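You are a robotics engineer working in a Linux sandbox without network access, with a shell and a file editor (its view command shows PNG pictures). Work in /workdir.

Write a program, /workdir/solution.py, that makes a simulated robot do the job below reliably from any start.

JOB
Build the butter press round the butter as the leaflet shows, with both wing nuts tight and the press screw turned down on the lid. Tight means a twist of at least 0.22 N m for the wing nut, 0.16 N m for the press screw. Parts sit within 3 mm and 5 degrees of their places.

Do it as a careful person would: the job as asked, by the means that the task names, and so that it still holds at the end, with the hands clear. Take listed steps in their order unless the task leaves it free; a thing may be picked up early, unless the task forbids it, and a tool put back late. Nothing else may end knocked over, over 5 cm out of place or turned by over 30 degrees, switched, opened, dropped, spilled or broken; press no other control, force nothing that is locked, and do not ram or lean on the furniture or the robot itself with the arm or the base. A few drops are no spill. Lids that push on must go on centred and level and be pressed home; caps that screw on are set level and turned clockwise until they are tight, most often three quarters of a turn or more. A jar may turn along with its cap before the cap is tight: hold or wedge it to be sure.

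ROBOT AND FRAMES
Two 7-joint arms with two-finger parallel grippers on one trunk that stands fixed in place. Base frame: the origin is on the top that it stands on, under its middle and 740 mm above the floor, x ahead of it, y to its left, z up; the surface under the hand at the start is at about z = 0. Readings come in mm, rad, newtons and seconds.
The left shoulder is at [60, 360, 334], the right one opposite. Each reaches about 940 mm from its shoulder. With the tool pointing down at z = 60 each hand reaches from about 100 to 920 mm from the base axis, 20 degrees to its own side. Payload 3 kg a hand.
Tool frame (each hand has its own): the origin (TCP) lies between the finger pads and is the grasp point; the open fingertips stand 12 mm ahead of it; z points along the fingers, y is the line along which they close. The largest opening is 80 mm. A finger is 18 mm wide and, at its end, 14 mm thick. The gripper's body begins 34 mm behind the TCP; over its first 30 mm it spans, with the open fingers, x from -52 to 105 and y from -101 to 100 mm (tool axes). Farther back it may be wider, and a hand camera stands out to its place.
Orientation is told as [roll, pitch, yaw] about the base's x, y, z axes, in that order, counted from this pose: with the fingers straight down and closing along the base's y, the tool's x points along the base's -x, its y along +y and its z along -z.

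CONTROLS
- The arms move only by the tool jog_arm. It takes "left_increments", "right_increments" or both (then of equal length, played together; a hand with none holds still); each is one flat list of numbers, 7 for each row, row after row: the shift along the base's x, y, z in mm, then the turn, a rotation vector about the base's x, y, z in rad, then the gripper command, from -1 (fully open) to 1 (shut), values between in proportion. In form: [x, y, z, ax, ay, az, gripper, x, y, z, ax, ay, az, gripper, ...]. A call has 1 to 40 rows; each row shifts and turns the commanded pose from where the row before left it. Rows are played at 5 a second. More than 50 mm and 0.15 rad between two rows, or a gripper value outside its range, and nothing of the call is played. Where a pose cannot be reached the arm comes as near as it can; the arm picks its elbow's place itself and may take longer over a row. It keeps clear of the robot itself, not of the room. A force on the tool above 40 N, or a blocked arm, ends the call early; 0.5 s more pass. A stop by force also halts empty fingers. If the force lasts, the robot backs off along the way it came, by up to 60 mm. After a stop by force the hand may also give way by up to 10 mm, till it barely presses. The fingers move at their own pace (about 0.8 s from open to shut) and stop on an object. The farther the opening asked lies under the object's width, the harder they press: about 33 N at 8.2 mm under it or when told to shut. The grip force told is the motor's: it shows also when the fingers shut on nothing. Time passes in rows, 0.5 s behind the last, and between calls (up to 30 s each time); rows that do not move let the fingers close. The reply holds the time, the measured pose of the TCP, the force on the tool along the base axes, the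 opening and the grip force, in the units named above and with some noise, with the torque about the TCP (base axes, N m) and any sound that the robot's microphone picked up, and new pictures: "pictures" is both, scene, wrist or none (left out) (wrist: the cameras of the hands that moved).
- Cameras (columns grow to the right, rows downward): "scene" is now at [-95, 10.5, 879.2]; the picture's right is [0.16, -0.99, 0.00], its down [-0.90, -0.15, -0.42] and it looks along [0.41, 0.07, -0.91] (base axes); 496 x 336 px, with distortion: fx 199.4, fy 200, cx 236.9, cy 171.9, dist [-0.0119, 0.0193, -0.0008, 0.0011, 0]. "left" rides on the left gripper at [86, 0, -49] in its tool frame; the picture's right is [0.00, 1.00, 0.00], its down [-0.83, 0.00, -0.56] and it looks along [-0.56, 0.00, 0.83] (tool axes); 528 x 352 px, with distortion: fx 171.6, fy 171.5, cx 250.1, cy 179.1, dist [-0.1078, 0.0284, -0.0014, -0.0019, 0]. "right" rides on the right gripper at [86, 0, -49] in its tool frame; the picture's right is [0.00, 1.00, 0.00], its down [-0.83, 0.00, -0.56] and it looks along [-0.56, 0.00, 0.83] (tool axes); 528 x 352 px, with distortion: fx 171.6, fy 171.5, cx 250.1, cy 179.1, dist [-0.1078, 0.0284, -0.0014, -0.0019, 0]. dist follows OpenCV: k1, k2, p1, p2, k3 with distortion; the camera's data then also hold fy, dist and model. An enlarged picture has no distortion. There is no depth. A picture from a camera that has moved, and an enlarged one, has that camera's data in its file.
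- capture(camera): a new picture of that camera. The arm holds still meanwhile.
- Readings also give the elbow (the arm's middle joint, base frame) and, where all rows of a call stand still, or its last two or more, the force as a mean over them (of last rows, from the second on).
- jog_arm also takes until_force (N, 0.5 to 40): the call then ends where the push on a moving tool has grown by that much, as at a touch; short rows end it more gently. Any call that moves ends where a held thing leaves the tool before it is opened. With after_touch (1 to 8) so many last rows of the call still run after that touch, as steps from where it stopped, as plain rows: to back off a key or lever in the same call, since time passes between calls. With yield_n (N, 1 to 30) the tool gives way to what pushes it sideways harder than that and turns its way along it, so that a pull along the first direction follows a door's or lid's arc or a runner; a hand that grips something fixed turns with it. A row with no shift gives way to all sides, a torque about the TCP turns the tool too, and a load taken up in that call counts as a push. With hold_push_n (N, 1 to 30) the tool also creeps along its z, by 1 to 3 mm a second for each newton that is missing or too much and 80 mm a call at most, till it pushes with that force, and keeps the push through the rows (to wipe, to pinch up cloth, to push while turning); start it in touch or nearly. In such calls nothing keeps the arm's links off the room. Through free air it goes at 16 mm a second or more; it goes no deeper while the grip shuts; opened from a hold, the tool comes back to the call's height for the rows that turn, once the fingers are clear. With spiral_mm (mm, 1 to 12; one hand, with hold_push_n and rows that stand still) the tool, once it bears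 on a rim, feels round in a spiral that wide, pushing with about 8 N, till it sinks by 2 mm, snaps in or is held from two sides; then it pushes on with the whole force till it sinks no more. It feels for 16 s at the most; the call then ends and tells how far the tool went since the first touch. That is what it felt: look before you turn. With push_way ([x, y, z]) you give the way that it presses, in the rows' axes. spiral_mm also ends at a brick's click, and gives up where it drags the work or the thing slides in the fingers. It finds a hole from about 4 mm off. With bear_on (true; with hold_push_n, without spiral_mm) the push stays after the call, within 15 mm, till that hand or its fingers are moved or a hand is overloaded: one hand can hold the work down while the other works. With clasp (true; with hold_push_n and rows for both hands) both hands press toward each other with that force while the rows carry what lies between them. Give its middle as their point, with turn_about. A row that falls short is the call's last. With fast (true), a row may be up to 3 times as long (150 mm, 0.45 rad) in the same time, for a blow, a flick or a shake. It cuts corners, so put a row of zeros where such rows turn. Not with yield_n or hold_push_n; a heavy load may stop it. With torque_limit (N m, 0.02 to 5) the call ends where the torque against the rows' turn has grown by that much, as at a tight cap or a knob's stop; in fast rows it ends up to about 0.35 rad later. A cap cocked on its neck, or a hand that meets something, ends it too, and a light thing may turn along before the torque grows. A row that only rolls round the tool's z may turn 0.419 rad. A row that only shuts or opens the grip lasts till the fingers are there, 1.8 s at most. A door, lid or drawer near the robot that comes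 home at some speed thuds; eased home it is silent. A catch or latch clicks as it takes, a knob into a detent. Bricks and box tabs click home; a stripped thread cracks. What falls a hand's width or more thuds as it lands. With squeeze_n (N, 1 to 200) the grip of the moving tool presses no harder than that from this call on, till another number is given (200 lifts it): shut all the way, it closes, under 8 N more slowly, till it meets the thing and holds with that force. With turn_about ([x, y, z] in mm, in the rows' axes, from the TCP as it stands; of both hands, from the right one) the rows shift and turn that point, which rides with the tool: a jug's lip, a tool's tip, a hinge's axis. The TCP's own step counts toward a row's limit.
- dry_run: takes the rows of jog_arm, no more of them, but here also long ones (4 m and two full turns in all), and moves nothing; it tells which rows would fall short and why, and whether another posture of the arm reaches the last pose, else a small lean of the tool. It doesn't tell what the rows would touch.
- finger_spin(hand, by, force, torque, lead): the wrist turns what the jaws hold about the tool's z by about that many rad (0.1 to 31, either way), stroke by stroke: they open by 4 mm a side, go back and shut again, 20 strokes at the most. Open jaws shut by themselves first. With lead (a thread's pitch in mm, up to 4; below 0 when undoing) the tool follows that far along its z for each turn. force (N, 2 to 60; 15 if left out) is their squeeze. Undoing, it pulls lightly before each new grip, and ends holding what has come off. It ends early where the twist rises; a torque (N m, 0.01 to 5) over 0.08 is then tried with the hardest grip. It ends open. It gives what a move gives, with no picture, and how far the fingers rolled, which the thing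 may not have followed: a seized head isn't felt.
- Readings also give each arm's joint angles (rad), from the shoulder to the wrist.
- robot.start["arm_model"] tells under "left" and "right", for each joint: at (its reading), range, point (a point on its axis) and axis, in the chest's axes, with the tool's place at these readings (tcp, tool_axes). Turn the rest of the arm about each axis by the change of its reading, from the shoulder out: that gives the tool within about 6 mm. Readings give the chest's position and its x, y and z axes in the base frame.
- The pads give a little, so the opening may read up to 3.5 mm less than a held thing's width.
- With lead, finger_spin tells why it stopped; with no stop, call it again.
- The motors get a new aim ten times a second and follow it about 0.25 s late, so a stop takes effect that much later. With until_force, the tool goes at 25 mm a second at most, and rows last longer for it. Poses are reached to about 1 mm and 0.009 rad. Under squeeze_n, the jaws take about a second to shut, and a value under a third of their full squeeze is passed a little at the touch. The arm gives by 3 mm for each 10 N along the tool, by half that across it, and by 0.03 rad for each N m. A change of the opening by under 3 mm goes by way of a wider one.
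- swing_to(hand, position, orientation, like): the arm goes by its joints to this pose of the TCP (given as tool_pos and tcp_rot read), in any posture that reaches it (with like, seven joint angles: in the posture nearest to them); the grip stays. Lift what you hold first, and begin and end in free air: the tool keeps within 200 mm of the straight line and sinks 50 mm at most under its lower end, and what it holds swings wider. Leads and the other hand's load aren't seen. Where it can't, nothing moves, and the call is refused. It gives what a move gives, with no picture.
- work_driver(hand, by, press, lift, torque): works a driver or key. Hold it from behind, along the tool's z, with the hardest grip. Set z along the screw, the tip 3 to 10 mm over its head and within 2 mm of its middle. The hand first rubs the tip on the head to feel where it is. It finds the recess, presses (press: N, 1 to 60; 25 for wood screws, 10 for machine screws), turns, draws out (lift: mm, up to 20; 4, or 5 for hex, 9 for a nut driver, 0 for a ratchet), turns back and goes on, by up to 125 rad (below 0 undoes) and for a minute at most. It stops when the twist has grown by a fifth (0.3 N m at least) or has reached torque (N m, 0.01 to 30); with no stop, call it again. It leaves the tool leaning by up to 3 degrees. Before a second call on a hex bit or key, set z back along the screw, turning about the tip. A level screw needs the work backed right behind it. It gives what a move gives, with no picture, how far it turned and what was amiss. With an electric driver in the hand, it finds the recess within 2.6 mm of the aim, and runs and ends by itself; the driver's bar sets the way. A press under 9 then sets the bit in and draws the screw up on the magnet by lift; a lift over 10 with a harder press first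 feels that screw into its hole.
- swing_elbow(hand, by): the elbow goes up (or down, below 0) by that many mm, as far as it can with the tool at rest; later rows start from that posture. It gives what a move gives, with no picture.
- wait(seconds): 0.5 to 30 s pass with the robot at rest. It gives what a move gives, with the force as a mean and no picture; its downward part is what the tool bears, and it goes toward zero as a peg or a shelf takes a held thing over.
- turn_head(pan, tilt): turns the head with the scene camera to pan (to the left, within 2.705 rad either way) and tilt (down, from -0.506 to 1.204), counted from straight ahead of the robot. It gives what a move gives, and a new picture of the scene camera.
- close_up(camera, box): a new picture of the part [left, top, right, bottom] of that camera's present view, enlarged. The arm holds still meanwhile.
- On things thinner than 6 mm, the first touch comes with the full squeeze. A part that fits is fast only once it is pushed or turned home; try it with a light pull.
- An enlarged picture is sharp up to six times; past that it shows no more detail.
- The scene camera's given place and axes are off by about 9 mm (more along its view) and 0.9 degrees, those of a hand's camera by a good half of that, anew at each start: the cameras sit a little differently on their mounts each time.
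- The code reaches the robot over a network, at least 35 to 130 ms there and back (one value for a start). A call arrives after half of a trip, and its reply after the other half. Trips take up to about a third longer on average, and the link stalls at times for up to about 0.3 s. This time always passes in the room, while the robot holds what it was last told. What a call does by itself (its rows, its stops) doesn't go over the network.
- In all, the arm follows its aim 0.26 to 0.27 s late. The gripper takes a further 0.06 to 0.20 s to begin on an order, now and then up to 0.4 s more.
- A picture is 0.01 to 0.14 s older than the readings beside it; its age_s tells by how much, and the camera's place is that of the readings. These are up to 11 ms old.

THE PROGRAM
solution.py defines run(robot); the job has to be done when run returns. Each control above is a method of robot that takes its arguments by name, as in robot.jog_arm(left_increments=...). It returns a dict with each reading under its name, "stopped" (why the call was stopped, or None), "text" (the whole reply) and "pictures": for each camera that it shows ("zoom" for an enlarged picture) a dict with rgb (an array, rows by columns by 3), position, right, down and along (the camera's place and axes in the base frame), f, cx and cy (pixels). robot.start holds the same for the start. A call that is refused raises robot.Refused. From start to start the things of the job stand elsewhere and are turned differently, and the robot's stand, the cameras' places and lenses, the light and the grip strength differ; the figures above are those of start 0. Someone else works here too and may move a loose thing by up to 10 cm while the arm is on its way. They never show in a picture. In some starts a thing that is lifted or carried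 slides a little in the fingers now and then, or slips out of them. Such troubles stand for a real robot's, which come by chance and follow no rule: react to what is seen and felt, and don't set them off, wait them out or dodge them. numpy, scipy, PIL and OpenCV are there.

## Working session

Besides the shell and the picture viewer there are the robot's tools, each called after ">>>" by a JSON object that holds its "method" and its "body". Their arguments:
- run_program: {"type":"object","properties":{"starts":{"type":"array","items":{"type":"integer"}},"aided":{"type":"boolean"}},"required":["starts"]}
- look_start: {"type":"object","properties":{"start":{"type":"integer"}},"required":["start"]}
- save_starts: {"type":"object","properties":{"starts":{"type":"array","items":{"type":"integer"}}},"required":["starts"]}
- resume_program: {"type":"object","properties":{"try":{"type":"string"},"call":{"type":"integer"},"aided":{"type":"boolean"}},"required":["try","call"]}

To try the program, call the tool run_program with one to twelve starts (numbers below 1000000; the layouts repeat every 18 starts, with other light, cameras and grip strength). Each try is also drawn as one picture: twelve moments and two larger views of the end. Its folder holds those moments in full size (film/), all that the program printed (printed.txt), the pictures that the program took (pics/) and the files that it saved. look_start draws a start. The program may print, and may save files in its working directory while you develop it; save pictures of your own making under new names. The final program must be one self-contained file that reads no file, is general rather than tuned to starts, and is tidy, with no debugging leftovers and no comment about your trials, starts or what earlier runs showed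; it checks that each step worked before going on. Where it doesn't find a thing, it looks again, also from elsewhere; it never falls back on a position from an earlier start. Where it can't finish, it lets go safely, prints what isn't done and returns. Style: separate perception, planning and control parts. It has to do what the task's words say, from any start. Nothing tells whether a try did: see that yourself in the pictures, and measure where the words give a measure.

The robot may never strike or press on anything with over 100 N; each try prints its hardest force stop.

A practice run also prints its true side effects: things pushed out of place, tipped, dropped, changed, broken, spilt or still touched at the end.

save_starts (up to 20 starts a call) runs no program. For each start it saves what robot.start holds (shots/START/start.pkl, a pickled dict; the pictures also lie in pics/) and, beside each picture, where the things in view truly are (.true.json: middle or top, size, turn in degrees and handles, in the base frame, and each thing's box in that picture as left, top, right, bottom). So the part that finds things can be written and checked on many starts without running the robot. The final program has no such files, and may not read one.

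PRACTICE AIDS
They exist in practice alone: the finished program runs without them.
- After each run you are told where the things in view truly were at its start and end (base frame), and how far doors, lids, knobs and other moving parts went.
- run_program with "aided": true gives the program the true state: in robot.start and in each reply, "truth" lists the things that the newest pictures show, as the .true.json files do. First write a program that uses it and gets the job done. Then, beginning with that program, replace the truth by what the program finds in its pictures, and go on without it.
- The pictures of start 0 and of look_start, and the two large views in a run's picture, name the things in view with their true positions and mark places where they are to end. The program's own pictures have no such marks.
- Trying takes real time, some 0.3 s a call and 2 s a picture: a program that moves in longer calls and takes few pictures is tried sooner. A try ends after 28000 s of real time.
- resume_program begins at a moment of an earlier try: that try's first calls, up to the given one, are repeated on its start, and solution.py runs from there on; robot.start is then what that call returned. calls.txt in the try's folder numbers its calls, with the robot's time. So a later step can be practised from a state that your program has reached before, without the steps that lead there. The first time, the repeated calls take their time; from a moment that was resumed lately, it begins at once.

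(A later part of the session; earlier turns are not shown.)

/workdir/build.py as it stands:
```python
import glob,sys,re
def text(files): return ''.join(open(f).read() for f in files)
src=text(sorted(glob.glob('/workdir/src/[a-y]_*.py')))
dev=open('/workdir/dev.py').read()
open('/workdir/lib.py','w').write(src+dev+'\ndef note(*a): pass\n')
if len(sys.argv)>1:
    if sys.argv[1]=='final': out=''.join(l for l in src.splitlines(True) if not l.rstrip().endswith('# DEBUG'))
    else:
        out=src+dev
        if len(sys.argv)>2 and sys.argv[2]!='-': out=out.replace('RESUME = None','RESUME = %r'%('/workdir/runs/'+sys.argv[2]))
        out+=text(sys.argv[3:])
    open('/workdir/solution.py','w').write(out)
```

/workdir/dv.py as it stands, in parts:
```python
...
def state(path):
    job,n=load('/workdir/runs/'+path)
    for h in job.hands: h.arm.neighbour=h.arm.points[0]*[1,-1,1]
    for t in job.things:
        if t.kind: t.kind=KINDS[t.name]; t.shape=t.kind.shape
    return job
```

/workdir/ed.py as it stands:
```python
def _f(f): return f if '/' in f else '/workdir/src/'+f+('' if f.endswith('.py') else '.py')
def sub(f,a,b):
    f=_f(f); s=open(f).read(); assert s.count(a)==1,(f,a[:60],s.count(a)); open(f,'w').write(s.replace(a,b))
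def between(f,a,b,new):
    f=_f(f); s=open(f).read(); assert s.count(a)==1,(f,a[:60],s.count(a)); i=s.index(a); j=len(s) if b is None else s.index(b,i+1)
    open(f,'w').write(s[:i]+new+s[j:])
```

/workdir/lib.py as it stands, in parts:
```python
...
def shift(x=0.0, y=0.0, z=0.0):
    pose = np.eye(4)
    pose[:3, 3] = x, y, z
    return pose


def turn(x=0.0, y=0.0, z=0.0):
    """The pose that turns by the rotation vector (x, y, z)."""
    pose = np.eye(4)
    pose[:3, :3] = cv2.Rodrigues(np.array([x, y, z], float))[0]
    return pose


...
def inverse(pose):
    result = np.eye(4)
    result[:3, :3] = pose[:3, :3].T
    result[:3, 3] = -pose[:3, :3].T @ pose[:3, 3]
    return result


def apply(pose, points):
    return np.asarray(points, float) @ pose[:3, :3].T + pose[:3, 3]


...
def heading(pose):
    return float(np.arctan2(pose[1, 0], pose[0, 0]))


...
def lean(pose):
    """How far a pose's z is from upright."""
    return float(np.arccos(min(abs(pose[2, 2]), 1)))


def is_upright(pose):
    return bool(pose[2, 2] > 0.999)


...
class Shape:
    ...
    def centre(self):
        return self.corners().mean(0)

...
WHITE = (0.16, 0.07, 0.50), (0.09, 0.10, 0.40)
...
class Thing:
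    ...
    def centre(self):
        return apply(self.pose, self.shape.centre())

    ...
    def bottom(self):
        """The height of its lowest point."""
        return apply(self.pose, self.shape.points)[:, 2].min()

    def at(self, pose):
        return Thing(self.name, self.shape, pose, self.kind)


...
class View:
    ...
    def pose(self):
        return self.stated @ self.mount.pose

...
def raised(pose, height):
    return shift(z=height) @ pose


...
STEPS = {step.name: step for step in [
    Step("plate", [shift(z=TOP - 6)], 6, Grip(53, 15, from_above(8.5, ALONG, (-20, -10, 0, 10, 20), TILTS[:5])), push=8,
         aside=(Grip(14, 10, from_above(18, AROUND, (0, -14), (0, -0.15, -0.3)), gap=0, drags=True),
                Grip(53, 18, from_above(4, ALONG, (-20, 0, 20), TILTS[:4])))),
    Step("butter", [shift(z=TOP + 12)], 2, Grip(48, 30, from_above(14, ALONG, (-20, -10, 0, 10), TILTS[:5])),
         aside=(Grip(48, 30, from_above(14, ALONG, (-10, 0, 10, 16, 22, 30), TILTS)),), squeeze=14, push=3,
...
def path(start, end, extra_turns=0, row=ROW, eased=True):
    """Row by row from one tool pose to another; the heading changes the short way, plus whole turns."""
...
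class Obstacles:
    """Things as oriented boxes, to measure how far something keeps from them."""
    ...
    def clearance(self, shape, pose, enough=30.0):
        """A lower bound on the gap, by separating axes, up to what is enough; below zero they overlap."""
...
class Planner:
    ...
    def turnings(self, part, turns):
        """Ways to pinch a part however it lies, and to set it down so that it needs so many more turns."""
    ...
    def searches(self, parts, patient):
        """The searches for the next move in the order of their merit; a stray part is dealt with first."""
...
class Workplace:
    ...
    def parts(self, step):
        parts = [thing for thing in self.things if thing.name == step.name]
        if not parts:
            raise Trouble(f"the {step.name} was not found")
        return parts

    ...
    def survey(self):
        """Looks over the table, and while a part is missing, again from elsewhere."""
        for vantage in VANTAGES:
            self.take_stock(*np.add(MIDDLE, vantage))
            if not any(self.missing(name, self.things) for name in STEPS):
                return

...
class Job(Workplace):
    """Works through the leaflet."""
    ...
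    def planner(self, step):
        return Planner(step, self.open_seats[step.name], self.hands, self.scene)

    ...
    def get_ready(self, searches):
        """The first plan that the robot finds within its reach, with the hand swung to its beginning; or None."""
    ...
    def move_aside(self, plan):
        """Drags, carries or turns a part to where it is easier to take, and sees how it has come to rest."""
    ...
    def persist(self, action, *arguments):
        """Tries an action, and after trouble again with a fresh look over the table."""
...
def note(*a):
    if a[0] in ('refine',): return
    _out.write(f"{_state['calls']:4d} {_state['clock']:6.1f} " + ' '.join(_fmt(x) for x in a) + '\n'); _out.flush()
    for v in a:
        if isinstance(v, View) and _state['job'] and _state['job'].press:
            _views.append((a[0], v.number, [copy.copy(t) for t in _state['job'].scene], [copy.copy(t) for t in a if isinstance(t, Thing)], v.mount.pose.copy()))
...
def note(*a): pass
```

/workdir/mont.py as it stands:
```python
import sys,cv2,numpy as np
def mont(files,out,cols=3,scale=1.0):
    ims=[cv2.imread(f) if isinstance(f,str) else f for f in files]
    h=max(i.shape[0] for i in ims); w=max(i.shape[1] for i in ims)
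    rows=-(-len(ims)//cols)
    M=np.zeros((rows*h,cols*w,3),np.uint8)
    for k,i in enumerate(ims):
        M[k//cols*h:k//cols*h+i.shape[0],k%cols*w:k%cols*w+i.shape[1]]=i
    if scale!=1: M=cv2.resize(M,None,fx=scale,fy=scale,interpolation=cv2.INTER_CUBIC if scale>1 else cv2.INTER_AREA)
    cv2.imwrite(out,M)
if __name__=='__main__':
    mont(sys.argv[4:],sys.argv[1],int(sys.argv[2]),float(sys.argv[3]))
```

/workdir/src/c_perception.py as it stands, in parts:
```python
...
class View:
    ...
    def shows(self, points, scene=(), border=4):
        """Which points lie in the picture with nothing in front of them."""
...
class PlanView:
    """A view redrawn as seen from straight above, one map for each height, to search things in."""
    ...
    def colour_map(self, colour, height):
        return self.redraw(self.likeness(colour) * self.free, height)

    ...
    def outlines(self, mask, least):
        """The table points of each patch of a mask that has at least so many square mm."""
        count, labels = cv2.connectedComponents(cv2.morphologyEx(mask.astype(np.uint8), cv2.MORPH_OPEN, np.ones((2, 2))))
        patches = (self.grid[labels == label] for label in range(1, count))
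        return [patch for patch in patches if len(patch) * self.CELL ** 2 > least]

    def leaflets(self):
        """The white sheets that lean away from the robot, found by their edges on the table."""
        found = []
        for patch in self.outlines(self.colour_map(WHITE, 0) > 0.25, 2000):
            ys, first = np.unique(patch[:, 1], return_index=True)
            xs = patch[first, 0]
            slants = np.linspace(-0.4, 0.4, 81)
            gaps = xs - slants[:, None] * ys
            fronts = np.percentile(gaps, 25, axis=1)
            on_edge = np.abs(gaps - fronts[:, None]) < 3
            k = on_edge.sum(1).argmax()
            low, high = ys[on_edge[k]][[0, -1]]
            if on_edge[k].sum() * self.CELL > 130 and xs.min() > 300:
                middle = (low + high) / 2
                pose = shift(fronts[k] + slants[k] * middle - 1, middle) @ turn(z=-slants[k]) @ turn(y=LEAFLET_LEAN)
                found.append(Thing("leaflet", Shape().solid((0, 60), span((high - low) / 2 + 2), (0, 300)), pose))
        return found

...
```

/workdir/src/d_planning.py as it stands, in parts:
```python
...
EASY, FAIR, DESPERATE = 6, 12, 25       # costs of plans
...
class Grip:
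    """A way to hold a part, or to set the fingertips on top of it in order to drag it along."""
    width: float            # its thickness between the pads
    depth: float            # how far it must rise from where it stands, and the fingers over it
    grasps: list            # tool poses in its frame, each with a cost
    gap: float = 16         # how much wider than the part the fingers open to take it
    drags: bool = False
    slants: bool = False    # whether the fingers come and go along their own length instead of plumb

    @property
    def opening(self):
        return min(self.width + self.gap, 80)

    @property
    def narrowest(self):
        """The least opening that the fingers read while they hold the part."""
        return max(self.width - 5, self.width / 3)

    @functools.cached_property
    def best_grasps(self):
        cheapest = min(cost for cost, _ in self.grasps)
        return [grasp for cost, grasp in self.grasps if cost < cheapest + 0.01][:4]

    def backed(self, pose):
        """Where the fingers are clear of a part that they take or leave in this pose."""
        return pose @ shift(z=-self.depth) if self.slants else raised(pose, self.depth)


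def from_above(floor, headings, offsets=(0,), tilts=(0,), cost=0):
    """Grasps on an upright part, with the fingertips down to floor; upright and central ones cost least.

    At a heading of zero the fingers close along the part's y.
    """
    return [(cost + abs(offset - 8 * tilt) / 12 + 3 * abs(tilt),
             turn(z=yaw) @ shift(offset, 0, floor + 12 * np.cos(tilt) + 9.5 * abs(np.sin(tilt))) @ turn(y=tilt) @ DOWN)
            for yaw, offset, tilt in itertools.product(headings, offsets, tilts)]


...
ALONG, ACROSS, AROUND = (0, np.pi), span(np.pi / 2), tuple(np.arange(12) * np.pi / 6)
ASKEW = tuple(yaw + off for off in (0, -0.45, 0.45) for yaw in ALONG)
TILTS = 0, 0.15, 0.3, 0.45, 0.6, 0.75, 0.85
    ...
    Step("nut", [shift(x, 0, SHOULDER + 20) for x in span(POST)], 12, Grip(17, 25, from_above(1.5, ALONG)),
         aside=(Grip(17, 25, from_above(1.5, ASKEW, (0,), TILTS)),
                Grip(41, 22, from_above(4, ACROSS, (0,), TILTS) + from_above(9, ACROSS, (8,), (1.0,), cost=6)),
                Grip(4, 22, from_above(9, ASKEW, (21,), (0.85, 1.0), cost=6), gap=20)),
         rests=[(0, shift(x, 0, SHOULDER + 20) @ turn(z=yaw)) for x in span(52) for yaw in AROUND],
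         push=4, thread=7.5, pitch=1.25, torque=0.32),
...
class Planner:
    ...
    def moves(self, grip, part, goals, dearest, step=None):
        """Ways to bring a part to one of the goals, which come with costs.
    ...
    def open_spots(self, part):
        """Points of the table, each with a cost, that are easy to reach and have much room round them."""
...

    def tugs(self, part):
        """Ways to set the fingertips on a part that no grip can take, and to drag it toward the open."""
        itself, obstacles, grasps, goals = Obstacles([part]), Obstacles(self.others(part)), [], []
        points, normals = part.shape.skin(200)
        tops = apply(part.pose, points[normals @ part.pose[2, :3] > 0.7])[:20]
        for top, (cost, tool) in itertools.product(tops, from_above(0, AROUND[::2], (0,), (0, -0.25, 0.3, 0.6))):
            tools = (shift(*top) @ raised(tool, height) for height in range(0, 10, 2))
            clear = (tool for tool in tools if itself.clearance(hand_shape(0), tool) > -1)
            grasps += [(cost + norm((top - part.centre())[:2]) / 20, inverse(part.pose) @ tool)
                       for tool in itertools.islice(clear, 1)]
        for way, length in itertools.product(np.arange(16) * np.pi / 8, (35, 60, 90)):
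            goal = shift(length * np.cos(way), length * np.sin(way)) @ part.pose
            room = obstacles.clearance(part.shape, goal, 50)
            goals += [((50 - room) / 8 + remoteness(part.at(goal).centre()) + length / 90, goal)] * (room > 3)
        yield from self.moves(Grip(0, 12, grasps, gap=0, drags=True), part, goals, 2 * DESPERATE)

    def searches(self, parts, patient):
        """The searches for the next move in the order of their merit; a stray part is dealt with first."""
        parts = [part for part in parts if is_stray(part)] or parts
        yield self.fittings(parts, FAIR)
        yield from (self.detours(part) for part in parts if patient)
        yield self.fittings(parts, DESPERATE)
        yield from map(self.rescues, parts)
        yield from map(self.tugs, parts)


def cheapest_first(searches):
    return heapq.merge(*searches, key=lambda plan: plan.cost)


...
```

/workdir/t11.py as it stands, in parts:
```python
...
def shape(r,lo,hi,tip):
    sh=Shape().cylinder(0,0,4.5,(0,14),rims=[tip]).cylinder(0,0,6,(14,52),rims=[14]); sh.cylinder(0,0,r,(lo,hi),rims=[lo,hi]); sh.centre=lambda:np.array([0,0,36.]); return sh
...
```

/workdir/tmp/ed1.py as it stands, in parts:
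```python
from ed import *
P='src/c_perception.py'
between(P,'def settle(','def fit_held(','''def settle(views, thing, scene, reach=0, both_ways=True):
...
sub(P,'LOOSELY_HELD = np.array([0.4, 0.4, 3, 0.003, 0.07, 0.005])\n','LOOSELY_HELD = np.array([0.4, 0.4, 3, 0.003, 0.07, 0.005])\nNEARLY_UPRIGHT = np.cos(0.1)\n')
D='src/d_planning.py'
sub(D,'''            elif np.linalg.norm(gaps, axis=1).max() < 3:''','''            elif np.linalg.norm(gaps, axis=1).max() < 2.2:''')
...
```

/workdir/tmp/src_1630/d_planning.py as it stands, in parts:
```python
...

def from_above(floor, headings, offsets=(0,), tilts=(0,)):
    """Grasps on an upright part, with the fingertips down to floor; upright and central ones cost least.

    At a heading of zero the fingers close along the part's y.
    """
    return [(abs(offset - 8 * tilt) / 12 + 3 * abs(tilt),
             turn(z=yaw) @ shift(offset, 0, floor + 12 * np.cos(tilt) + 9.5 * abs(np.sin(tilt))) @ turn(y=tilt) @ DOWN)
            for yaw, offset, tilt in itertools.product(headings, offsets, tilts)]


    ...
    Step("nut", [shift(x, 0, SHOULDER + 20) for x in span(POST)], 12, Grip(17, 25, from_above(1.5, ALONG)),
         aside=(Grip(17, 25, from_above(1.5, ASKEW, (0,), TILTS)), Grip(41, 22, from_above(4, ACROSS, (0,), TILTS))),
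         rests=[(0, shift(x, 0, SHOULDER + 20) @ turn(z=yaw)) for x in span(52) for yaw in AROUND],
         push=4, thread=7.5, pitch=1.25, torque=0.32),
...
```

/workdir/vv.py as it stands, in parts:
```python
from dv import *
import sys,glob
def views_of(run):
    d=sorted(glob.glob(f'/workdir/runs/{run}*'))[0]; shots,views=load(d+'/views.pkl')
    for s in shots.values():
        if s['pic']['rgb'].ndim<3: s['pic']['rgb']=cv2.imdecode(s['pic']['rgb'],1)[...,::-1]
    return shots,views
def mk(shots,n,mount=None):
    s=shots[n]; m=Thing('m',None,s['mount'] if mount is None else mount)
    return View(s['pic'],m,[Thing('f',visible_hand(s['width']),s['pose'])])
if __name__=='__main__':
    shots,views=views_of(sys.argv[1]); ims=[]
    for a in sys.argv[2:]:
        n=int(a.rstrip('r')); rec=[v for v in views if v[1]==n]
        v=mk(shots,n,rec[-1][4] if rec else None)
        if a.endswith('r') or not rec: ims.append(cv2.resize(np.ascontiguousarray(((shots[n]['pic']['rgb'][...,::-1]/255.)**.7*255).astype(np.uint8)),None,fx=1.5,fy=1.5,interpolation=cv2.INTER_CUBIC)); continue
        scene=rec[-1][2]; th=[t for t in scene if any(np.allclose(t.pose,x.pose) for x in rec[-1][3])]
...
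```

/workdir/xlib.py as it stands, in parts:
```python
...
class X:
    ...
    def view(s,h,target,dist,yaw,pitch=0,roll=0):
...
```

```bash
cd /workdir && cat > tmp/e.py <<'E'
from ed import *
f='src/c_perception.py'
sub(f,'''        """The white sheets that lean away from the robot, found by their edges on the table."""''','''        """The white sheets that lean away from the robot, up and out of the picture, found by their edges on the table."""''')
sub(f,'''            if on_edge[k].sum() * self.CELL > 130 and xs.min() > 300:
''','''            at_border = ~self.view.shows(np.c_[patch + [10, 0], np.zeros(len(patch))])
            if on_edge[k].sum() * self.CELL > 130 and xs.min() > 300 and at_border.sum() > 100:
''')
E
PYTHONPATH=. python tmp/e.py; python build.py >/dev/null; cat > m.py <<'E'
from vv import *
import glob,os
for d in sorted(glob.glob('runs/04[2]*')+glob.glob('runs/039*')):
    run=os.path.basename(d)
    try: shots,views=views_of(run)
    except Exception as e: print(run,'--'); continue
    ns=[n for n,s in shots.items() if s['pose'][2,3]>300 and abs(s['pose'][2,2]+0.83)<0.02][2:]
    out=[]
    for n in ns:
        plan=PlanView(mk(shots,n))
        for patch in plan.outlines(plan.colour_map(WHITE,0)>0.25,2000):
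            ys,first=np.unique(patch[:,1],return_index=True); xs=patch[first,0]
            b=(~plan.view.shows(np.c_[patch+[10,0],np.zeros(len(patch))])).sum()
            if np.ptp(ys)>130 and xs.min()>300 and b<250: out.append(f"{n}:x{xs.min():.0f} y{ys.mean():.0f} w{np.ptp(ys):.0f} b{b}")
    print(run,len(ns),' | '.join(out))
E
./py m.py
```

```text
039_start141 6 
039_start143 3 
039_start144 34 
039_start146 3 
039_start148 11 
039_start150 3 
039_start151 28 
039_start153 11 
039_start157 9 
039_start159 195 37:x388 y382 w192 b0 | 37:x454 y385 w194 b0 | 85:x386 y118 w156 b0 | 108:x406 y369 w194 b0 | 247:x438 y398 w192 b0 | 357:x404 y399 w194 b0 | 420:x386 y383 w194 b0 | 420:x452 y386 w192 b0 | 479:x388 y384 w192 b0 | 479:x452 y386 w192 b0 | 512:x384 y117 w154 b0 | 655:x388 y382 w192 b0 | 701:x386 y114 w160 b0 | 818:x336 y151 w194 b3 | 818:x404 y369 w194 b0 | 905:x374 y395 w194 b0 | 905:x440 y398 w192 b0 | 1057:x392 y385 w186 b17 | 1057:x456 y386 w180 b42 | 1123:x406 y399 w194 b0 | 1161:x384 y104 w188 b0 | 1248:x386 y382 w192 b0 | 1248:x452 y385 w190 b0 | 1257:x390 y376 w156 b17 | 1257:x454 y377 w154 b18 | 1291:x386 y382 w192 b0 | 1291:x452 y386 w192 b0 | 1300:x390 y373 w150 b0 | 1300:x454 y374 w148 b0 | 1349:x388 y382 w196 b0 | 1349:x454 y385 w194 b0 | 1444:x406 y369 w194 b0 | 1531:x374 y395 w194 b0 | 1531:x438 y398 w192 b0 | 1636:x406 y399 w194 b0 | 1648:x386 y383 w190 b0 | 1648:x450 y386 w192 b0 | 1776:x388 y382 w196 b0 | 1776:x452 y385 w194 b0 | 1863:x406 y369 w194 b0 | 1927:x374 y395 w194 b0 | 1927:x438 y398 w192 b0 | 2041:x406 y398 w192 b0 | 2079:x390 y372 w192 b0 | 2079:x454 y375 w190 b0 | 2201:x388 y382 w196 b0 | 2201:x454 y385 w194 b0 | 2229:x326 y115 w218 b88 | 2288:x406 y369 w194 b0 | 2367:x374 y395 w194 b0 | 2367:x438 y398 w192 b0 | 2404:x384 y117 w162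 b0 | 2449:x392 y383 w182 b8 | 2449:x456 y385 w178 b85 | 2516:x406 y399 w194 b0 | 2604:x388 y383 w190 b0 | 2604:x452 y386 w192 b0 | 2613:x392 y373 w150 b18 | 2613:x456 y374 w144 b9 | 2647:x388 y383 w190 b0 | 2647:x452 y386 w192 b0 | 2656:x392 y373 w150 b9 | 2656:x456 y375 w146 b18
039_start160 7 
039_start161 17 
042_start144 36 
042_start159 91 37:x388 y383 w194 b0 | 37:x454 y386 w192 b0 | 40:x384 y113 w174 b0 | 72:x408 y370 w192 b0 | 120:x386 y117 w154 b0 | 168:x374 y395 w194 b0 | 168:x438 y398 w192 b0 | 238:x406 y399 w194 b0 | 396:x386 y114 w152 b0 | 396:x388 y383 w194 b0 | 396:x452 y385 w194 b0 | 429:x406 y369 w194 b0 | 489:x374 y395 w194 b0 | 489:x438 y398 w192 b0 | 619:x406 y398 w192 b0 | 699:x388 y383 w194 b0 | 699:x454 y385 w194 b0 | 768:x408 y370 w192 b0 | 828:x374 y395 w194 b0 | 828:x438 y398 w192 b0 | 958:x406 y398 w192 b0 | 1039:x388 y382 w196 b0 | 1039:x454 y385 w194 b0 | 1108:x406 y370 w192 b0 | 1200:x372 y395 w194 b0 | 1200:x384 y98 w192 b0 | 1200:x438 y398 w192 b0 | 1200:x488 y122 w180 b0 | 1322:x406 y399 w194 b0 | 1403:x388 y383 w194 b0 | 1403:x454 y385 w194 b0 | 1472:x406 y369 w194 b0 | 1523:x374 y395 w194 b0 | 1523:x440 y398 w192 b0 | 1637:x406 y400 w192 b0
042_start163 10 
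042_start164 11 
042_start165 7 
042_start167 3 
042_start170 3 
042_start172 7 
042_start173 3 
042_start174 16 
042_start176 14 
042_start178 31 
```

```bash
cd /workdir && sed -i 's/at_border.sum() > 100/at_border.sum() > 150/' src/c_perception.py && ./lg 042_start178 0 99999 170 'turn|creep|dry|detect|found' | grep -n "nut" | head -40; cat src/b_kit.py | sed -n 1,190p
```

```text
103: 344  645.5 plan nut left fit 1.36 [0 0 13.5] 0 0.95 [329.7 -47.9] 
104: 346  648.9 close look 0.86 [-1.46 -0.30] <nut [246.5 -255.8 0] 62.9 err [0.53 0.20 0] -0.1 t0> v346
107: 352  660.3   held 0.79 0.83 [0.65 0.20 -1.02](0 56 9) <nut [330.1 -49.6 167.4] 114.4 err [0.10 -0.62 -0.64] -1.6 t0> <nut [329.5 -47.8 168.3] 114.9 err [-0.26 0.63 0.30]
108: 352  660.3 sight 0.83 [0.37 -0.77] [-1.24 -0.01 -0.07](0 0 18) v352 <nut [330.1 -49.6 167.4] 114.4 err [0.10 -0.62 -0.64] -1.6 t0>
111: 429  806.7 verify 0.84 [0.04 -0.28 -0.16] v429 <nut [329.8 -48.5 145.8] 90.4 err [-0.23 0.43 -0.16] 0.4 t0>
112: 436  823.4 plan nut right carry 2.64 [0 0 16.8] 0.75 0.14 [260.8 96.1] 
113: 438  827.3 close look 0.79 [-1.03 0.22] <nut [156.2 -229.7 -0] 65.8 err [0.23 1.33 -0] -0.2 t0> v438
118: 472  884.9 locate 0.29 0.72 <nut [241.5 -107.7 8.2] 2.7 err [0.94 0.27 -0.69] -0.3 t90> [0.35 -0.94 0.01] v466 v469 v472
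119: 474  890.5 plan nut right drag 1.16 [5.7 -23.1 11.5] 0 0.15 [305.1 -171.4] 
120: 476  894.0 close look 0.81 [-0.17 0.38] <nut [241.3 -107.3 8.2] 2.9 err [0.74 0.65 -0.69] -0.1 t90> v476
122: 508  948.4 locate 0.30 0.74 <nut [247.4 -112.3 8.0] 3.8 err [0.63 0.67 0.18] -0.2 t90> [0.03 -1 0.02] v502 v505 v508
123: 508  948.4 TROUBLE no hand can bring the nut to its place [[344.2 -231.6 350.6]]
124: 533  997.4 locate 0.29 0.73 <nut [247.2 -112.2 8.2] 3.9 err [0.49 0.76 0.29] -0.1 t90> [0.03 -1 0] v527 v530 v533
125: 533  997.4 TROUBLE no hand can bring the nut to its place [[344.7 -231.6 349.8]]
126: 558 1045.0 locate 0.29 0.73 <nut [247.3 -112.5 8.2] 3.9 err [0.51 0.50 0.26] -0.1 t90> [0.02 -1 0.01] v552 v555 v558
127: 558 1045.0 TROUBLE no hand can bring the nut to its place [[343.6 -231.6 349.8]]
128: 583 1092.5 locate 0.31 0.76 <nut [247.2 -112.2 7.5] 4.0 err [0.43 0.73 -0.15] -0.0 t90> [0.02 -1 0.03] v577 v580 v583
129: 583 1092.5 TROUBLE no hand can bring the nut to its place [[343.8 -232.0 350.3]]
130: 608 1141.6 locate 0.30 0.74 <nut [247.4 -112.2 7.8] 4.1 err [0.59 0.79 0.06] 0.1 t90> [0.03 -1 0.02] v602 v605 v608
131: 608 1141.6 TROUBLE no hand can bring the nut to its place [[344.2 -231.3 350.2]]
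132:<run_path>.Trouble: no hand can bring the nut to its place


# ======================================================================================
# The kit. A part's origin is the middle of its underside; the board's x is its long axis.
# ======================================================================================

TOP = 28.0                      # height of the board's top
RIM = TOP + 64.0                # height of the mould's rim
SHOULDER, STUD = 126.0, 158.0   # heights of the posts' shoulders and of their threaded tips
POST = 108.0                    # from the board's middle to a post

# Colours as redness, blueness and brightness against the mat (logarithms), and their spreads.
MAT = (0.01, 0.0, -0.1), (0.045, 0.06, 0.6)
DARK_WOOD = (0.41, -0.08, -0.40), (0.12, 0.12, 0.45)
BROWN_WOOD = (0.47, -0.28, -0.25), (0.10, 0.12, 0.60)
AMBER_WOOD = (0.40, -0.28, 0.15), (0.10, 0.12, 0.40)
PALE_WOOD = (0.30, -0.17, 0.33), (0.10, 0.12, 0.35)
YELLOW = (0.23, -0.39, 0.52), (0.12, 0.15, 0.35)
CHINA = (0.19, -0.03, 0.25), (0.08, 0.12, 0.40)
BRASS = (0.35, -0.65, 0.10), (0.22, 0.33, 1.00)
STEEL = (0.14, 0.07, 0.10), (0.06, 0.07, 0.50)
WHITE = (0.16, 0.07, 0.50), (0.09, 0.10, 0.40)


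@dataclass(eq=False)
class Kind:
    """A sort of thing as it stands on the table."""
    shape: Shape
    foot: float                 # height of its underside
    patches: list               # colour, x values, y values and height of spots on its upper faces
    period: float = np.pi       # the turn after which it looks the same; 0 if it is round
    holder: str = ""            # what it comes standing in
    sockets: tuple = ()         # and where in that
    faintest: float = 0.45      # the least that its edges agree with a close view of it
    trim: tuple = ()            # its other colours

    @property
    def colours(self):
        return [colour for colour, *_ in self.patches] + list(self.trim)


@dataclass(eq=False)
class Thing:
    name: str
    shape: Shape
    pose: np.ndarray = field(default_factory=shift)
    kind: Kind = None

    def centre(self):
        return apply(self.pose, self.shape.centre())

    def surroundings(self, margin):
        """The corners of a box that leaves a margin round it."""
        corners = self.shape.corners()
        return apply(self.pose, corners + margin * np.sign(corners - self.shape.centre()) * [1, 1, 0.2])

    def bottom(self):
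        """The height of its lowest point."""
        return apply(self.pose, self.shape.points)[:, 2].min()

    def at(self, pose):
        return Thing(self.name, self.shape, pose, self.kind)


def board_shape():
    shape = Shape().box(span(130), span(70), (0, TOP)).rectangle(span(35.7), span(17.6), TOP)
    for sign in (-1, 1):
        shape.rectangle(span(78.75), (sign * 26.9, sign * 42.1), TOP)
        shape.cylinder(sign * POST, 0, 12, (TOP, TOP + 3), rims=[TOP + 3])
        shape.cylinder(sign * POST, 0, 8, (TOP + 3, SHOULDER), rims=[SHOULDER])
        shape.cylinder(sign * POST, 0, 4, (SHOULDER, STUD))
    return shape


def side_shape():
    """The grooves face the side's +y."""
    shape = Shape().solid(span(78), (-7, 2), (0, 74)).solid(span(78), span(7), (0, 10))
    for x in (-78, -63.5), span(49.5), (63.5, 78):
        shape.solid(x, (0, 7), (0, 74))
    half = [(78, -7), (78, 7), (63.5, 7), (63.5, 2), (49.5, 2), (49.5, 7)]
    outline = half + [(-x, y) for x, y in half[::-1]]
    for x, y in itertools.product(span(78), span(7)):
        shape.line((x, y, 2), (x, y, 74))
    for sign in (-1, 1):
        shape.chain([(sign * x, 7, z) for x, z in ((49.5, 74), (49.5, 10), (63.5, 10), (63.5, 74))])
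    return shape.loop([(x, y, 74) for x, y in outline]).rectangle(span(78), span(6.5), 0.1)


def clamp_shape():
    shape = Shape().solid(span(6.5), span(49.25), (28.5, 36)).rectangle(span(6.5), span(49.25), 36)
    for y in (-49.25, -42), (42, 49.25):
        shape.solid(span(6.5), y, (0, 36)).rectangle(span(5.5), y, 0.1)
    for x in span(6.5):
        shape.chain([(x, -42, 2), (x, -42, 28.5), (x, 42, 28.5), (x, 42, 2)])
        for y in span(49.25):
            shape.line((x, y, 2), (x, y, 36))
    return shape


def crossbar_shape():
    shape = Shape().box(span(125), span(17), (0, 20)).circle(0, 0, 22, 12).circle(0, 0, 22, 7)
    return shape.circle(-POST, 0, 20, 4.7).circle(POST, 0, 20, 4.7)


def nut_shape():
    shape = Shape().cylinder(0, 0, 8.7, (0, 12.8), rims=[0.3, 12.5]).circle(0, 0, 12.8, 4.1)
    wing = (8, 13.5), (12, 21.8), (16.5, 22.6), (20, 20.5), (21, 13), (14, 2.2), (9, 2.2)
    for sign in (-1, 1):
        shape.solid((sign * 8, sign * 15), span(2), (3, 14)).solid((sign * 12, sign * 20), span(2), (12, 22))
        for y in span(2):
            shape.chain([(sign * x, y, z) for x, z in wing])
    return shape


def screw_shape():
    shape = Shape().cylinder(0, 0, 3.8, (0, 16), rims=[0.5]).cylinder(0, 0, 6.2, (16, 52.5))
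    return shape.cylinder(0, 0, 20.5, (52.5, 69.5), rims=[52.5, 69.5])


def plate_shape():
    shape = Shape().box(span(49), span(26.5), (6, 18)).solid(span(35), span(17), (0, 6))
    for sign in (-1, 1):        # the border of its pattern
        shape.line((-37, sign * 21.5, 18), (37, sign * 21.5, 18)).line((sign * 44, -14, 18), (sign * 44, 14, 18))
    return shape.rectangle(span(34.5), span(16.5), 0.1)


def butter_shape():
    shape = Shape().solid(span(45), span(23), (0, 39)).rectangle(span(45.2), span(23.2), 39.2)
    for corner in itertools.product(span(45.2), span(23.2)):
        shape.line((*corner, 2), (*corner, 38))
    return shape.rectangle(span(45.2), span(23.2), 0.8)


def dish_shape():
    shape = Shape().solid(span(62), span(42), (0, 3.5))
    for sign in (-1, 1):
        shape.solid(span(62), (sign * 39, sign * 43), (0, 9)).line((-52, sign * 44.5, 9), (52, sign * 44.5, 9))
        shape.solid((sign * 59, sign * 63), span(42), (0, 9)).line((sign * 64.5, -32, 9), (sign * 64.5, 32, 9))
    return shape


KINDS = {
    "board": Kind(board_shape(), 0, [(DARK_WOOD, (-120, -60, 0, 60, 120), (-56, 56), TOP)], trim=[STEEL]),
    "crossbar": Kind(crossbar_shape(), 0, [(DARK_WOOD, (-90, -60, -30, 30, 60, 90), (0,), 20)], trim=[BRASS]),
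    "rack": Kind(Shape().box(span(90), span(48), (0, 18)), 0, [(BROWN_WOOD, (-84, 84), (-42, 0, 42), 18)]),
    "side": Kind(side_shape(), 8, [(PALE_WOOD, (-70, -35, 0, 35, 70), (0,), 74)], 2 * np.pi, "rack", [(0, 26)]),
    "block": Kind(Shape().box(span(85), span(43), (0, 24)), 0, [(BROWN_WOOD, (-78, -30, 28, 78), (-37, 37), 24)]),
    "end": Kind(Shape().box(span(6.5), span(32), (0, 64), chamfer=2), 8,
                [(PALE_WOOD, (0,), (-24, -8, 8, 24), 64)], np.pi, "block", [(-60, 0), (0, 0)]),
    "screw": Kind(screw_shape(), 8, [(DARK_WOOD, (-11, 0, 11), (-11, 0, 11), 72)], 0, "block", [(57.5, 0)],
                  faintest=0.3, trim=[STEEL]),
    "dish": Kind(dish_shape(), 0, [(CHINA, (-58, 58), (-38, 0, 38), 7)]),
    "butter": Kind(butter_shape(), 4, [(YELLOW, (-38, 0, 38), (-17, 17), 40)], np.pi, "dish", [(0, 0)]),
    "lid": Kind(Shape().box(span(49), span(26.5), (0, 14), chamfer=2).cylinder(0, 0, 12, (14, 34), rims=[34]), 0,
                [(PALE_WOOD, (-40, 40), (-18, 18), 14), (DARK_WOOD, (-5, 5), (-5, 5), 34)]),
    "plate": Kind(plate_shape(), 0, [(AMBER_WOOD, (-40, 0, 40), (-18, 0, 18), 18)]),
    "clamp": Kind(clamp_shape(), 0, [(BRASS, (0,), (-40, -20, 0, 20, 40), 36)]),
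    "nut": Kind(nut_shape(), 0, [(BRASS, (0,), (-6, 6), 13), (BRASS, (-17, 17), (0,), 22),
                                 (BRASS, (-11, 11), (0,), 17)]),
}
LEAFLET_LEAN = 0.46
CLUTTER_HEIGHT = 100.0


def finger_shape(opening):
    shape = Shape()
    for sign in (-1, 1):
        for x, y, z in (9.5, (0, 14.5), (-8, 12)), (11, (7, 22), (-19, -8)), (13, (10, 27), (-34, -19)):
            shape.solid(span(x), sign * (opening / 2 + np.array(y)), z)
    return shape


HAND_BODY = (Shape().solid(span(22), span(101), (-50, -34)).solid(span(32), span(101), (-100, -50))
             .solid((-52, 0), span(15), (-76, -44))             # the plug
             .solid((0, 105), span(16), (-80, -34))             # the camera and its bracket
             .solid(span(50), span(50), (-290, -100))           # the wrist
             .solid(span(37), (-94, 0), (-160, -102)))          # and its handle
FOREARM = Shape().solid(span(52), (-55, 130), (-260, 52))
HAND_OUTLINE = [(105, 0, -50), (-52, 0, -60)] + [(x, y, -60) for x in span(28) for y in (-101, -55, 55, 101)]


def visible_hand(opening):
    """What the hand's camera sees of its own hand."""
    return finger_shape(opening + 0.6).solid(span(23), span(101), (-70, -35))


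def hand_shape(opening):
    shape = finger_shape(opening)
    shape.boxes += HAND_BODY.boxes
    return shape
```

```bash
cd /workdir && cat > tmp/e.py <<'E'
from ed import *
f='src/d_planning.py'
sub(f,'''    slants: bool = False    # whether the fingers come and go along their own length instead of plumb
''','''    slants: bool = False    # whether the fingers come and go along their own length instead of plumb
    aligns: bool = False    # whether the part may turn between the pads till it is narrower
''')
sub(f,'''        return max(self.width - 5, self.width / 3)
''','''        return 1.5 if self.aligns else self.width - 5
''')
sub(f,'''         aside=(Grip(17, 25, from_above(1.5, ASKEW, (0,), TILTS)),
                Grip(41, 22, from_above(4, ACROSS, (0,), TILTS) + from_above(9, ACROSS, (8,), (1.0,), cost=6)),
                Grip(4, 22, from_above(9, ASKEW, (21,), (0.85, 1.0), cost=6), gap=20)),
''','''         aside=(Grip(17, 25, from_above(1.5, ASKEW, (0,), TILTS)), Grip(41, 22, from_above(4, ACROSS, (0,), TILTS))),
''')
sub(f,'''def from_above(floor, headings, offsets=(0,), tilts=(0,), cost=0):''','''def from_above(floor, headings, offsets=(0,), tilts=(0,)):''')
sub(f,'''    return [(cost + abs(offset - 8 * tilt) / 12 + 3 * abs(tilt),''','''    return [(abs(offset - 8 * tilt) / 12 + 3 * abs(tilt),''')
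sub(f,'''    def tugs(self, part):
''','''    def grabs(self, part):
        """Ways to close the fingers round a small part from any side, and to carry it to the open."""
        centred = shift(*-part.centre()[:2], -part.bottom()) @ part.pose
        goals = [(cost, spot @ turn(z=yaw) @ centred) for cost, spot in self.open_spots(part) for yaw in AROUND[::2]]
        plans = []
        for yaw in np.divide(AROUND, 2):
            across = apply(turn(z=-yaw) @ centred, part.shape.points)[:, 1]
            middle = inverse(centred) @ turn(z=yaw) @ shift(y=(across.min() + across.max()) / 2)
            grasps = from_above(2, ALONG, (0, 7), (-0.3, *TILTS)) + from_above(9, ALONG, (7,), (1.0,))
            grip = Grip(np.ptp(across), 30, [(cost, middle @ tool) for cost, tool in grasps], 9, slants=True, aligns=True)
            plans += [self.moves(grip, part, goals, DESPERATE)] * (grip.width < 72)
        yield from cheapest_first(plans)

    def tugs(self, part):
''')
sub(f,'''        yield from map(self.tugs, parts)
''','''        yield from map(self.grabs, parts if self.step.thread else [])
        yield from map(self.tugs, parts)
''')
E
PYTHONPATH=. python tmp/e.py; python build.py >/dev/null; ls runs/042_start178; cat dv.py | head -70; cat x12.py
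```

```text
calls.txt
film
film.png
log.txt
pics
printed.txt
solution.py
state107.pkl
state131.pkl
state156.pkl
state180.pkl
state205.pkl
state230.pkl
state256.pkl
state312.pkl
state339.pkl
state37.pkl
state429.pkl
state89.pkl
views.pkl
from lib import *
import pickle,time
from mont import mont
NAMES={'press board':'board','pattern plate':'plate','butter block':'butter','long mould side':'side','short mould end':'end','brass clamp':'clamp','pressing lid':'lid','crossbar':'crossbar','wing nut':'nut','press screw':'screw','grooved block':'rack','holding block':'block','butter dish':'dish'}
def pose_of(p):
    T=shift(*p[0]); T[:3,:3]=p[1]; return T
def view_of(s,mounts,w=80):
    return View(s['pic'],mounts[s['hand']],[Thing('f',finger_shape(w),pose_of(s['pose']))])
def truth_things(T):
    out=[]
    for t in T:
        if t['name'] in NAMES:
            n=NAMES[t['name']];k=KINDS[n]; out.append(Thing(n,k.shape,shift(*t['centre'][:2],k.foot)@turn(z=np.radians(t['yaw'])),k))
    return out
def draw(view,things,scene=None,s=2):
    im=np.ascontiguousarray(cv2.resize(view.image[...,::-1].clip(0,255).astype(np.uint8),None,fx=s,fy=s,interpolation=cv2.INTER_CUBIC))
    for m in match_edges([view],things,things if scene is None else scene,0):
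        g,a=m.errors(1.3*m.blur)
        for u,b in zip(m.pixels,a): cv2.circle(im,tuple(int(v) for v in ((u+.5)*s-.5)*16),16,(0,255,0) if b>.4 else (0,0,255),-1,cv2.LINE_AA,4)
    return im
def err(t,T):
    c=[x for x in T if x.name==t.name]
    if not c: return np.zeros(3)
    x=min(c,key=lambda x:norm(x.pose[:2,3]-t.pose[:2,3])); p=t.kind.period
    return np.r_[t.pose[:2,3]-x.pose[:2,3], np.degrees((heading(t.pose)-heading(x.pose)+p/2)%p-p/2) if p else 0]

def state(path):
    job,n=load('/workdir/runs/'+path)
    for h in job.hands: h.arm.neighbour=h.arm.points[0]*[1,-1,1]
    for t in job.things:
        if t.kind: t.kind=KINDS[t.name]; t.shape=t.kind.shape
    return job

def _tip(self, number):
    pieces = self.pieces
    planner, side = self.planner(STEPS["side"]).within(pieces + self.scene[1:]), pieces[number]
    plan = self.get_ready([planner.moves(STRAIGHTENING_GRIP, side, [(0, side.pose)], DESPERATE)])
    hand = plan.hand
    hand.opening = 30
    hand.go_by(*hand.arm.way_down(plan.pick, plan.grip.backed(plan.pick))[:3])
    hand.touch(plan.pick, 5)
    hand.opening = 22
    hand.touch(side.pose @ shift(y=-14.5) @ plan.grasp, 6, row=2)
    note('tipped by', difference(plan.pick, hand.pose), hand.force)
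    hand.set_opening(34)
    self.release(plan)
    self.check_press(hand.look(self.press.surroundings(0)))
    self.plan = None
def _work(self):
    self.persist(self.calibrate); self.survey()
    for name in ['plate', 'side', 'side', 'end']: self.persist(self.fit_part, STEPS[name])
    sides = [k for k, p in enumerate(self.pieces) if p.name == 'side']
    _tip(self, sides[0])
    self.persist(self.fit_part, STEPS['end'])
    _tip(self, sides[0]); _tip(self, sides[1])
    self.tipped = []
    self.persist(self.fit_part, STEPS['clamp'])
    self.persist(self.fit_part, STEPS['clamp'])
Job.work = _work
```

```bash
cd /workdir && cat > m.py <<'E'
from dv import *
import sys
job=state('042_start178/state429.pkl')
rng=np.random.default_rng(1)
nut=[t for t in job.things if t.name=='nut'][0]
def lying(x,y,yaw,kind=0):
    R=[turn(x=np.pi/2),turn(x=np.pi),shift()][kind]
    p=shift(x,y)@turn(z=yaw)@R
    return raised(p,-nut.at(p).bottom())
cases=[lying(241.5,-107.7,0.05),lying(247.4,-112.3,0.06)]
ob=Obstacles([t for t in job.scene if t is not nut])
while len(cases)<26:
    if len(cases)<18:
        p=lying(*rng.uniform((120,-380),(520,380)),rng.uniform(0,6.3),0)
        if 0<ob.clearance(nut.shape,p)<10: cases.append(p)
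    else:
        b=rng.uniform(-.3,1.3); d=rng.uniform(95,135)
        p=lying(60+d*np.cos(b),-360+d*np.sin(b),rng.uniform(0,6.3),2)
        if 0<ob.clearance(nut.shape,p): cases.append(p)
for p in cases:
    nut.pose=p; pl=job.planner(STEPS['nut']); t0=time.time(); out=None
    for k,s in enumerate(pl.searches([nut],True)):
        out=next(iter(s),None)
        if out: break
    print(np.round(p[:3,3]),round(heading(p),1),k,out and (out.hand.side,round(out.cost,1),round(out.grip.width),round(lean(out.pick),2),np.round(out.goal[:2,3])),round(time.time()-t0,1),flush=True)
E
./py m.py
```

```text
[ 242. -108.    9.] 0.1 3 ('left', np.float64(3.0), 41, 0.4, array([261.,  96.])) 0.3
[ 247. -112.    9.] 0.1 3 ('left', np.float64(3.1), 41, 0.4, array([261.,  96.])) 0.2Traceback (most recent call last):
  File "/workdir/m.py", line 23, in <module>
    out=next(iter(s),None)
  File "/workdir/lib.py", line 1631, in grabs
    plans += [self.moves(grip, part, goals, DESPERATE)] * (grip.width < 72)
             ~~~~~~~~~~~~~~~~~~~~~~~~~~~~~~~~~~~~~~~~~~~^~~~~~~~~~~~~~~~~~~
TypeError: can't multiply sequence by non-int of type 'numpy.bool'
```

```bash
cd /workdir && cat > tmp/e.py <<'E'
from ed import *
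f='src/d_planning.py'
sub(f,'''            plans += [self.moves(grip, part, goals, DESPERATE)] * (grip.width < 72)
''','''            if grip.width < 72:
                plans.append(self.moves(grip, part, goals, DESPERATE))
''')
E
PYTHONPATH=. python tmp/e.py; python build.py >/dev/null; sed -i 's/R=\[turn(x=np.pi\/2)/R=[turn(x=-np.pi\/2)/' m.py; ./py m.py
```

```text
[ 242. -108.    9.] 0.1 4 ('right', np.float64(6.8), 31, 0.0, array([ 321., -191.])) 0.9
[ 247. -112.    9.] 0.1 4 ('right', np.float64(6.8), 31, 0.0, array([ 321., -191.])) 1.1
[145. 107.   9.] -0.9 4 ('right', np.float64(8.7), 40, 0.0, array([ 321., -191.])) 1.9
[130. 132.   9.] -0.5 4 ('right', np.float64(9.7), 33, 0.15, array([255., 270.])) 8.6
[419. -43.   9.] 1.3 3 ('right', np.float64(12.7), 41, 0.4, array([ 350., -266.])) 1.2
[ 482. -367.    9.] 1.9 5 None 1.0
[ 520. -181.    9.] -0.9 3 ('right', np.float64(8.6), 41, 0.0, array([ 309., -180.])) 1.4
[265. 198.   9.] 0.2 4 ('right', np.float64(12.0), 41, 0.6, array([ 310., -176.])) 1.0
[299. -97.   9.] 3.0 3 ('left', np.float64(14.1), 41, 0.8, array([ 326., -170.])) 0.7
[275. 222.   9.] -2.5 4 ('left', np.float64(9.5), 34, 0.6, array([264., 290.])) 4.3
[ 130. -330.    9.] -0.2 5 None 0.8
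[ 146. -340.    9.] 1.3 5 None 0.8
[ 418. -284.    9.] -1.2 4 ('right', np.float64(6.9), 41, 0.0, array([ 330., -244.])) 2.3
[498. 237.   9.] -0.1 4 ('left', np.float64(13.0), 30, 0.6, array([ 319., -191.])) 3.4
[ 280. -113.    9.] -0.1 3 ('left', np.float64(10.4), 41, 0.8, array([ 331., -180.])) 0.9
[406.  43.   9.] 2.7 4 ('left', np.float64(9.0), 38, 0.3, array([ 326., -189.])) 1.0
[487. 270.   9.] 1.4 4 ('left', np.float64(7.0), 41, 0.0, array([431., 138.])) 0.7
[341. 324.   9.] 0.0 4 ('left', np.float64(7.7), 28, 0.15, array([420., 129.])) 3.3
[ 184. -365.   -0.] 2.5 1 ('right', np.float64(6.8), 41, 0.85, array([261.,  96.])) 0.4
[ 192. -339.   -0.] 1.7 1 ('right', np.float64(4.9), 41, 0.85, array([261.,  96.])) 0.5
[ 149. -260.   -0.] -1.5 1 ('right', np.float64(2.4), 41, 0.85, array([261.,  96.])) 0.8
[ 143. -268.   -0.] -1.2 1 ('right', np.float64(3.2), 41, 0.85, array([261.,  96.])) 0.7
[ 179. -344.   -0.] -1.2 1 ('right', np.float64(2.2), 41, 0.85, array([261.,  96.])) 0.2
[ 117. -242.   -0.] -0.6 1 ('right', np.float64(2.4), 41, 0.85, array([261.,  96.])) 0.2
[ 169. -376.   -0.] 2.9 4 ('right', np.float64(17.8), 38, 0.85, array([ 300., -300.])) 1.4
[ 108. -259.   -0.] 1.7 4 ('right', np.float64(14.3), 27, 0.85, array([ 280., -240.])) 4.4
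```

```bash
cd /workdir && cat > x14.py <<'E'
def _work(self):
    self.persist(self.calibrate); self.survey()
    step = STEPS['nut']
    rng = np.random.default_rng(int(abs(self.press.pose[0, 3]) * 10))
    def once(k):
        nut = min(self.parts(step), key=lambda p: (is_upright(p.pose), -p.pose[0, 3]))
        if is_upright(nut.pose) and k > 0:
            plan = self.get_ready([self.planner(step).turnings(nut, 1)])
            if plan: self.move_aside(plan)
            nut = min(self.parts(step), key=lambda p: (is_upright(p.pose), -p.pose[0, 3]))
        plans = list(itertools.islice(self.planner(step).grabs(nut), 40))
        plans = [p for p in plans if 22 < p.grip.width < 39] or plans
        rng.shuffle(plans)
        plan = self.get_ready([iter(plans)])
        note('GRAB', nut, plan.grip.width, lean(plan.pick), plan.goal[:2, 3])
        self.move_aside(plan)
        note('AFTER', self.parts(step))
    for k in range(4):
        self.persist(once, k)
Job.work = _work
E
python build.py dev - x14.py
```

```text
(no output)
```

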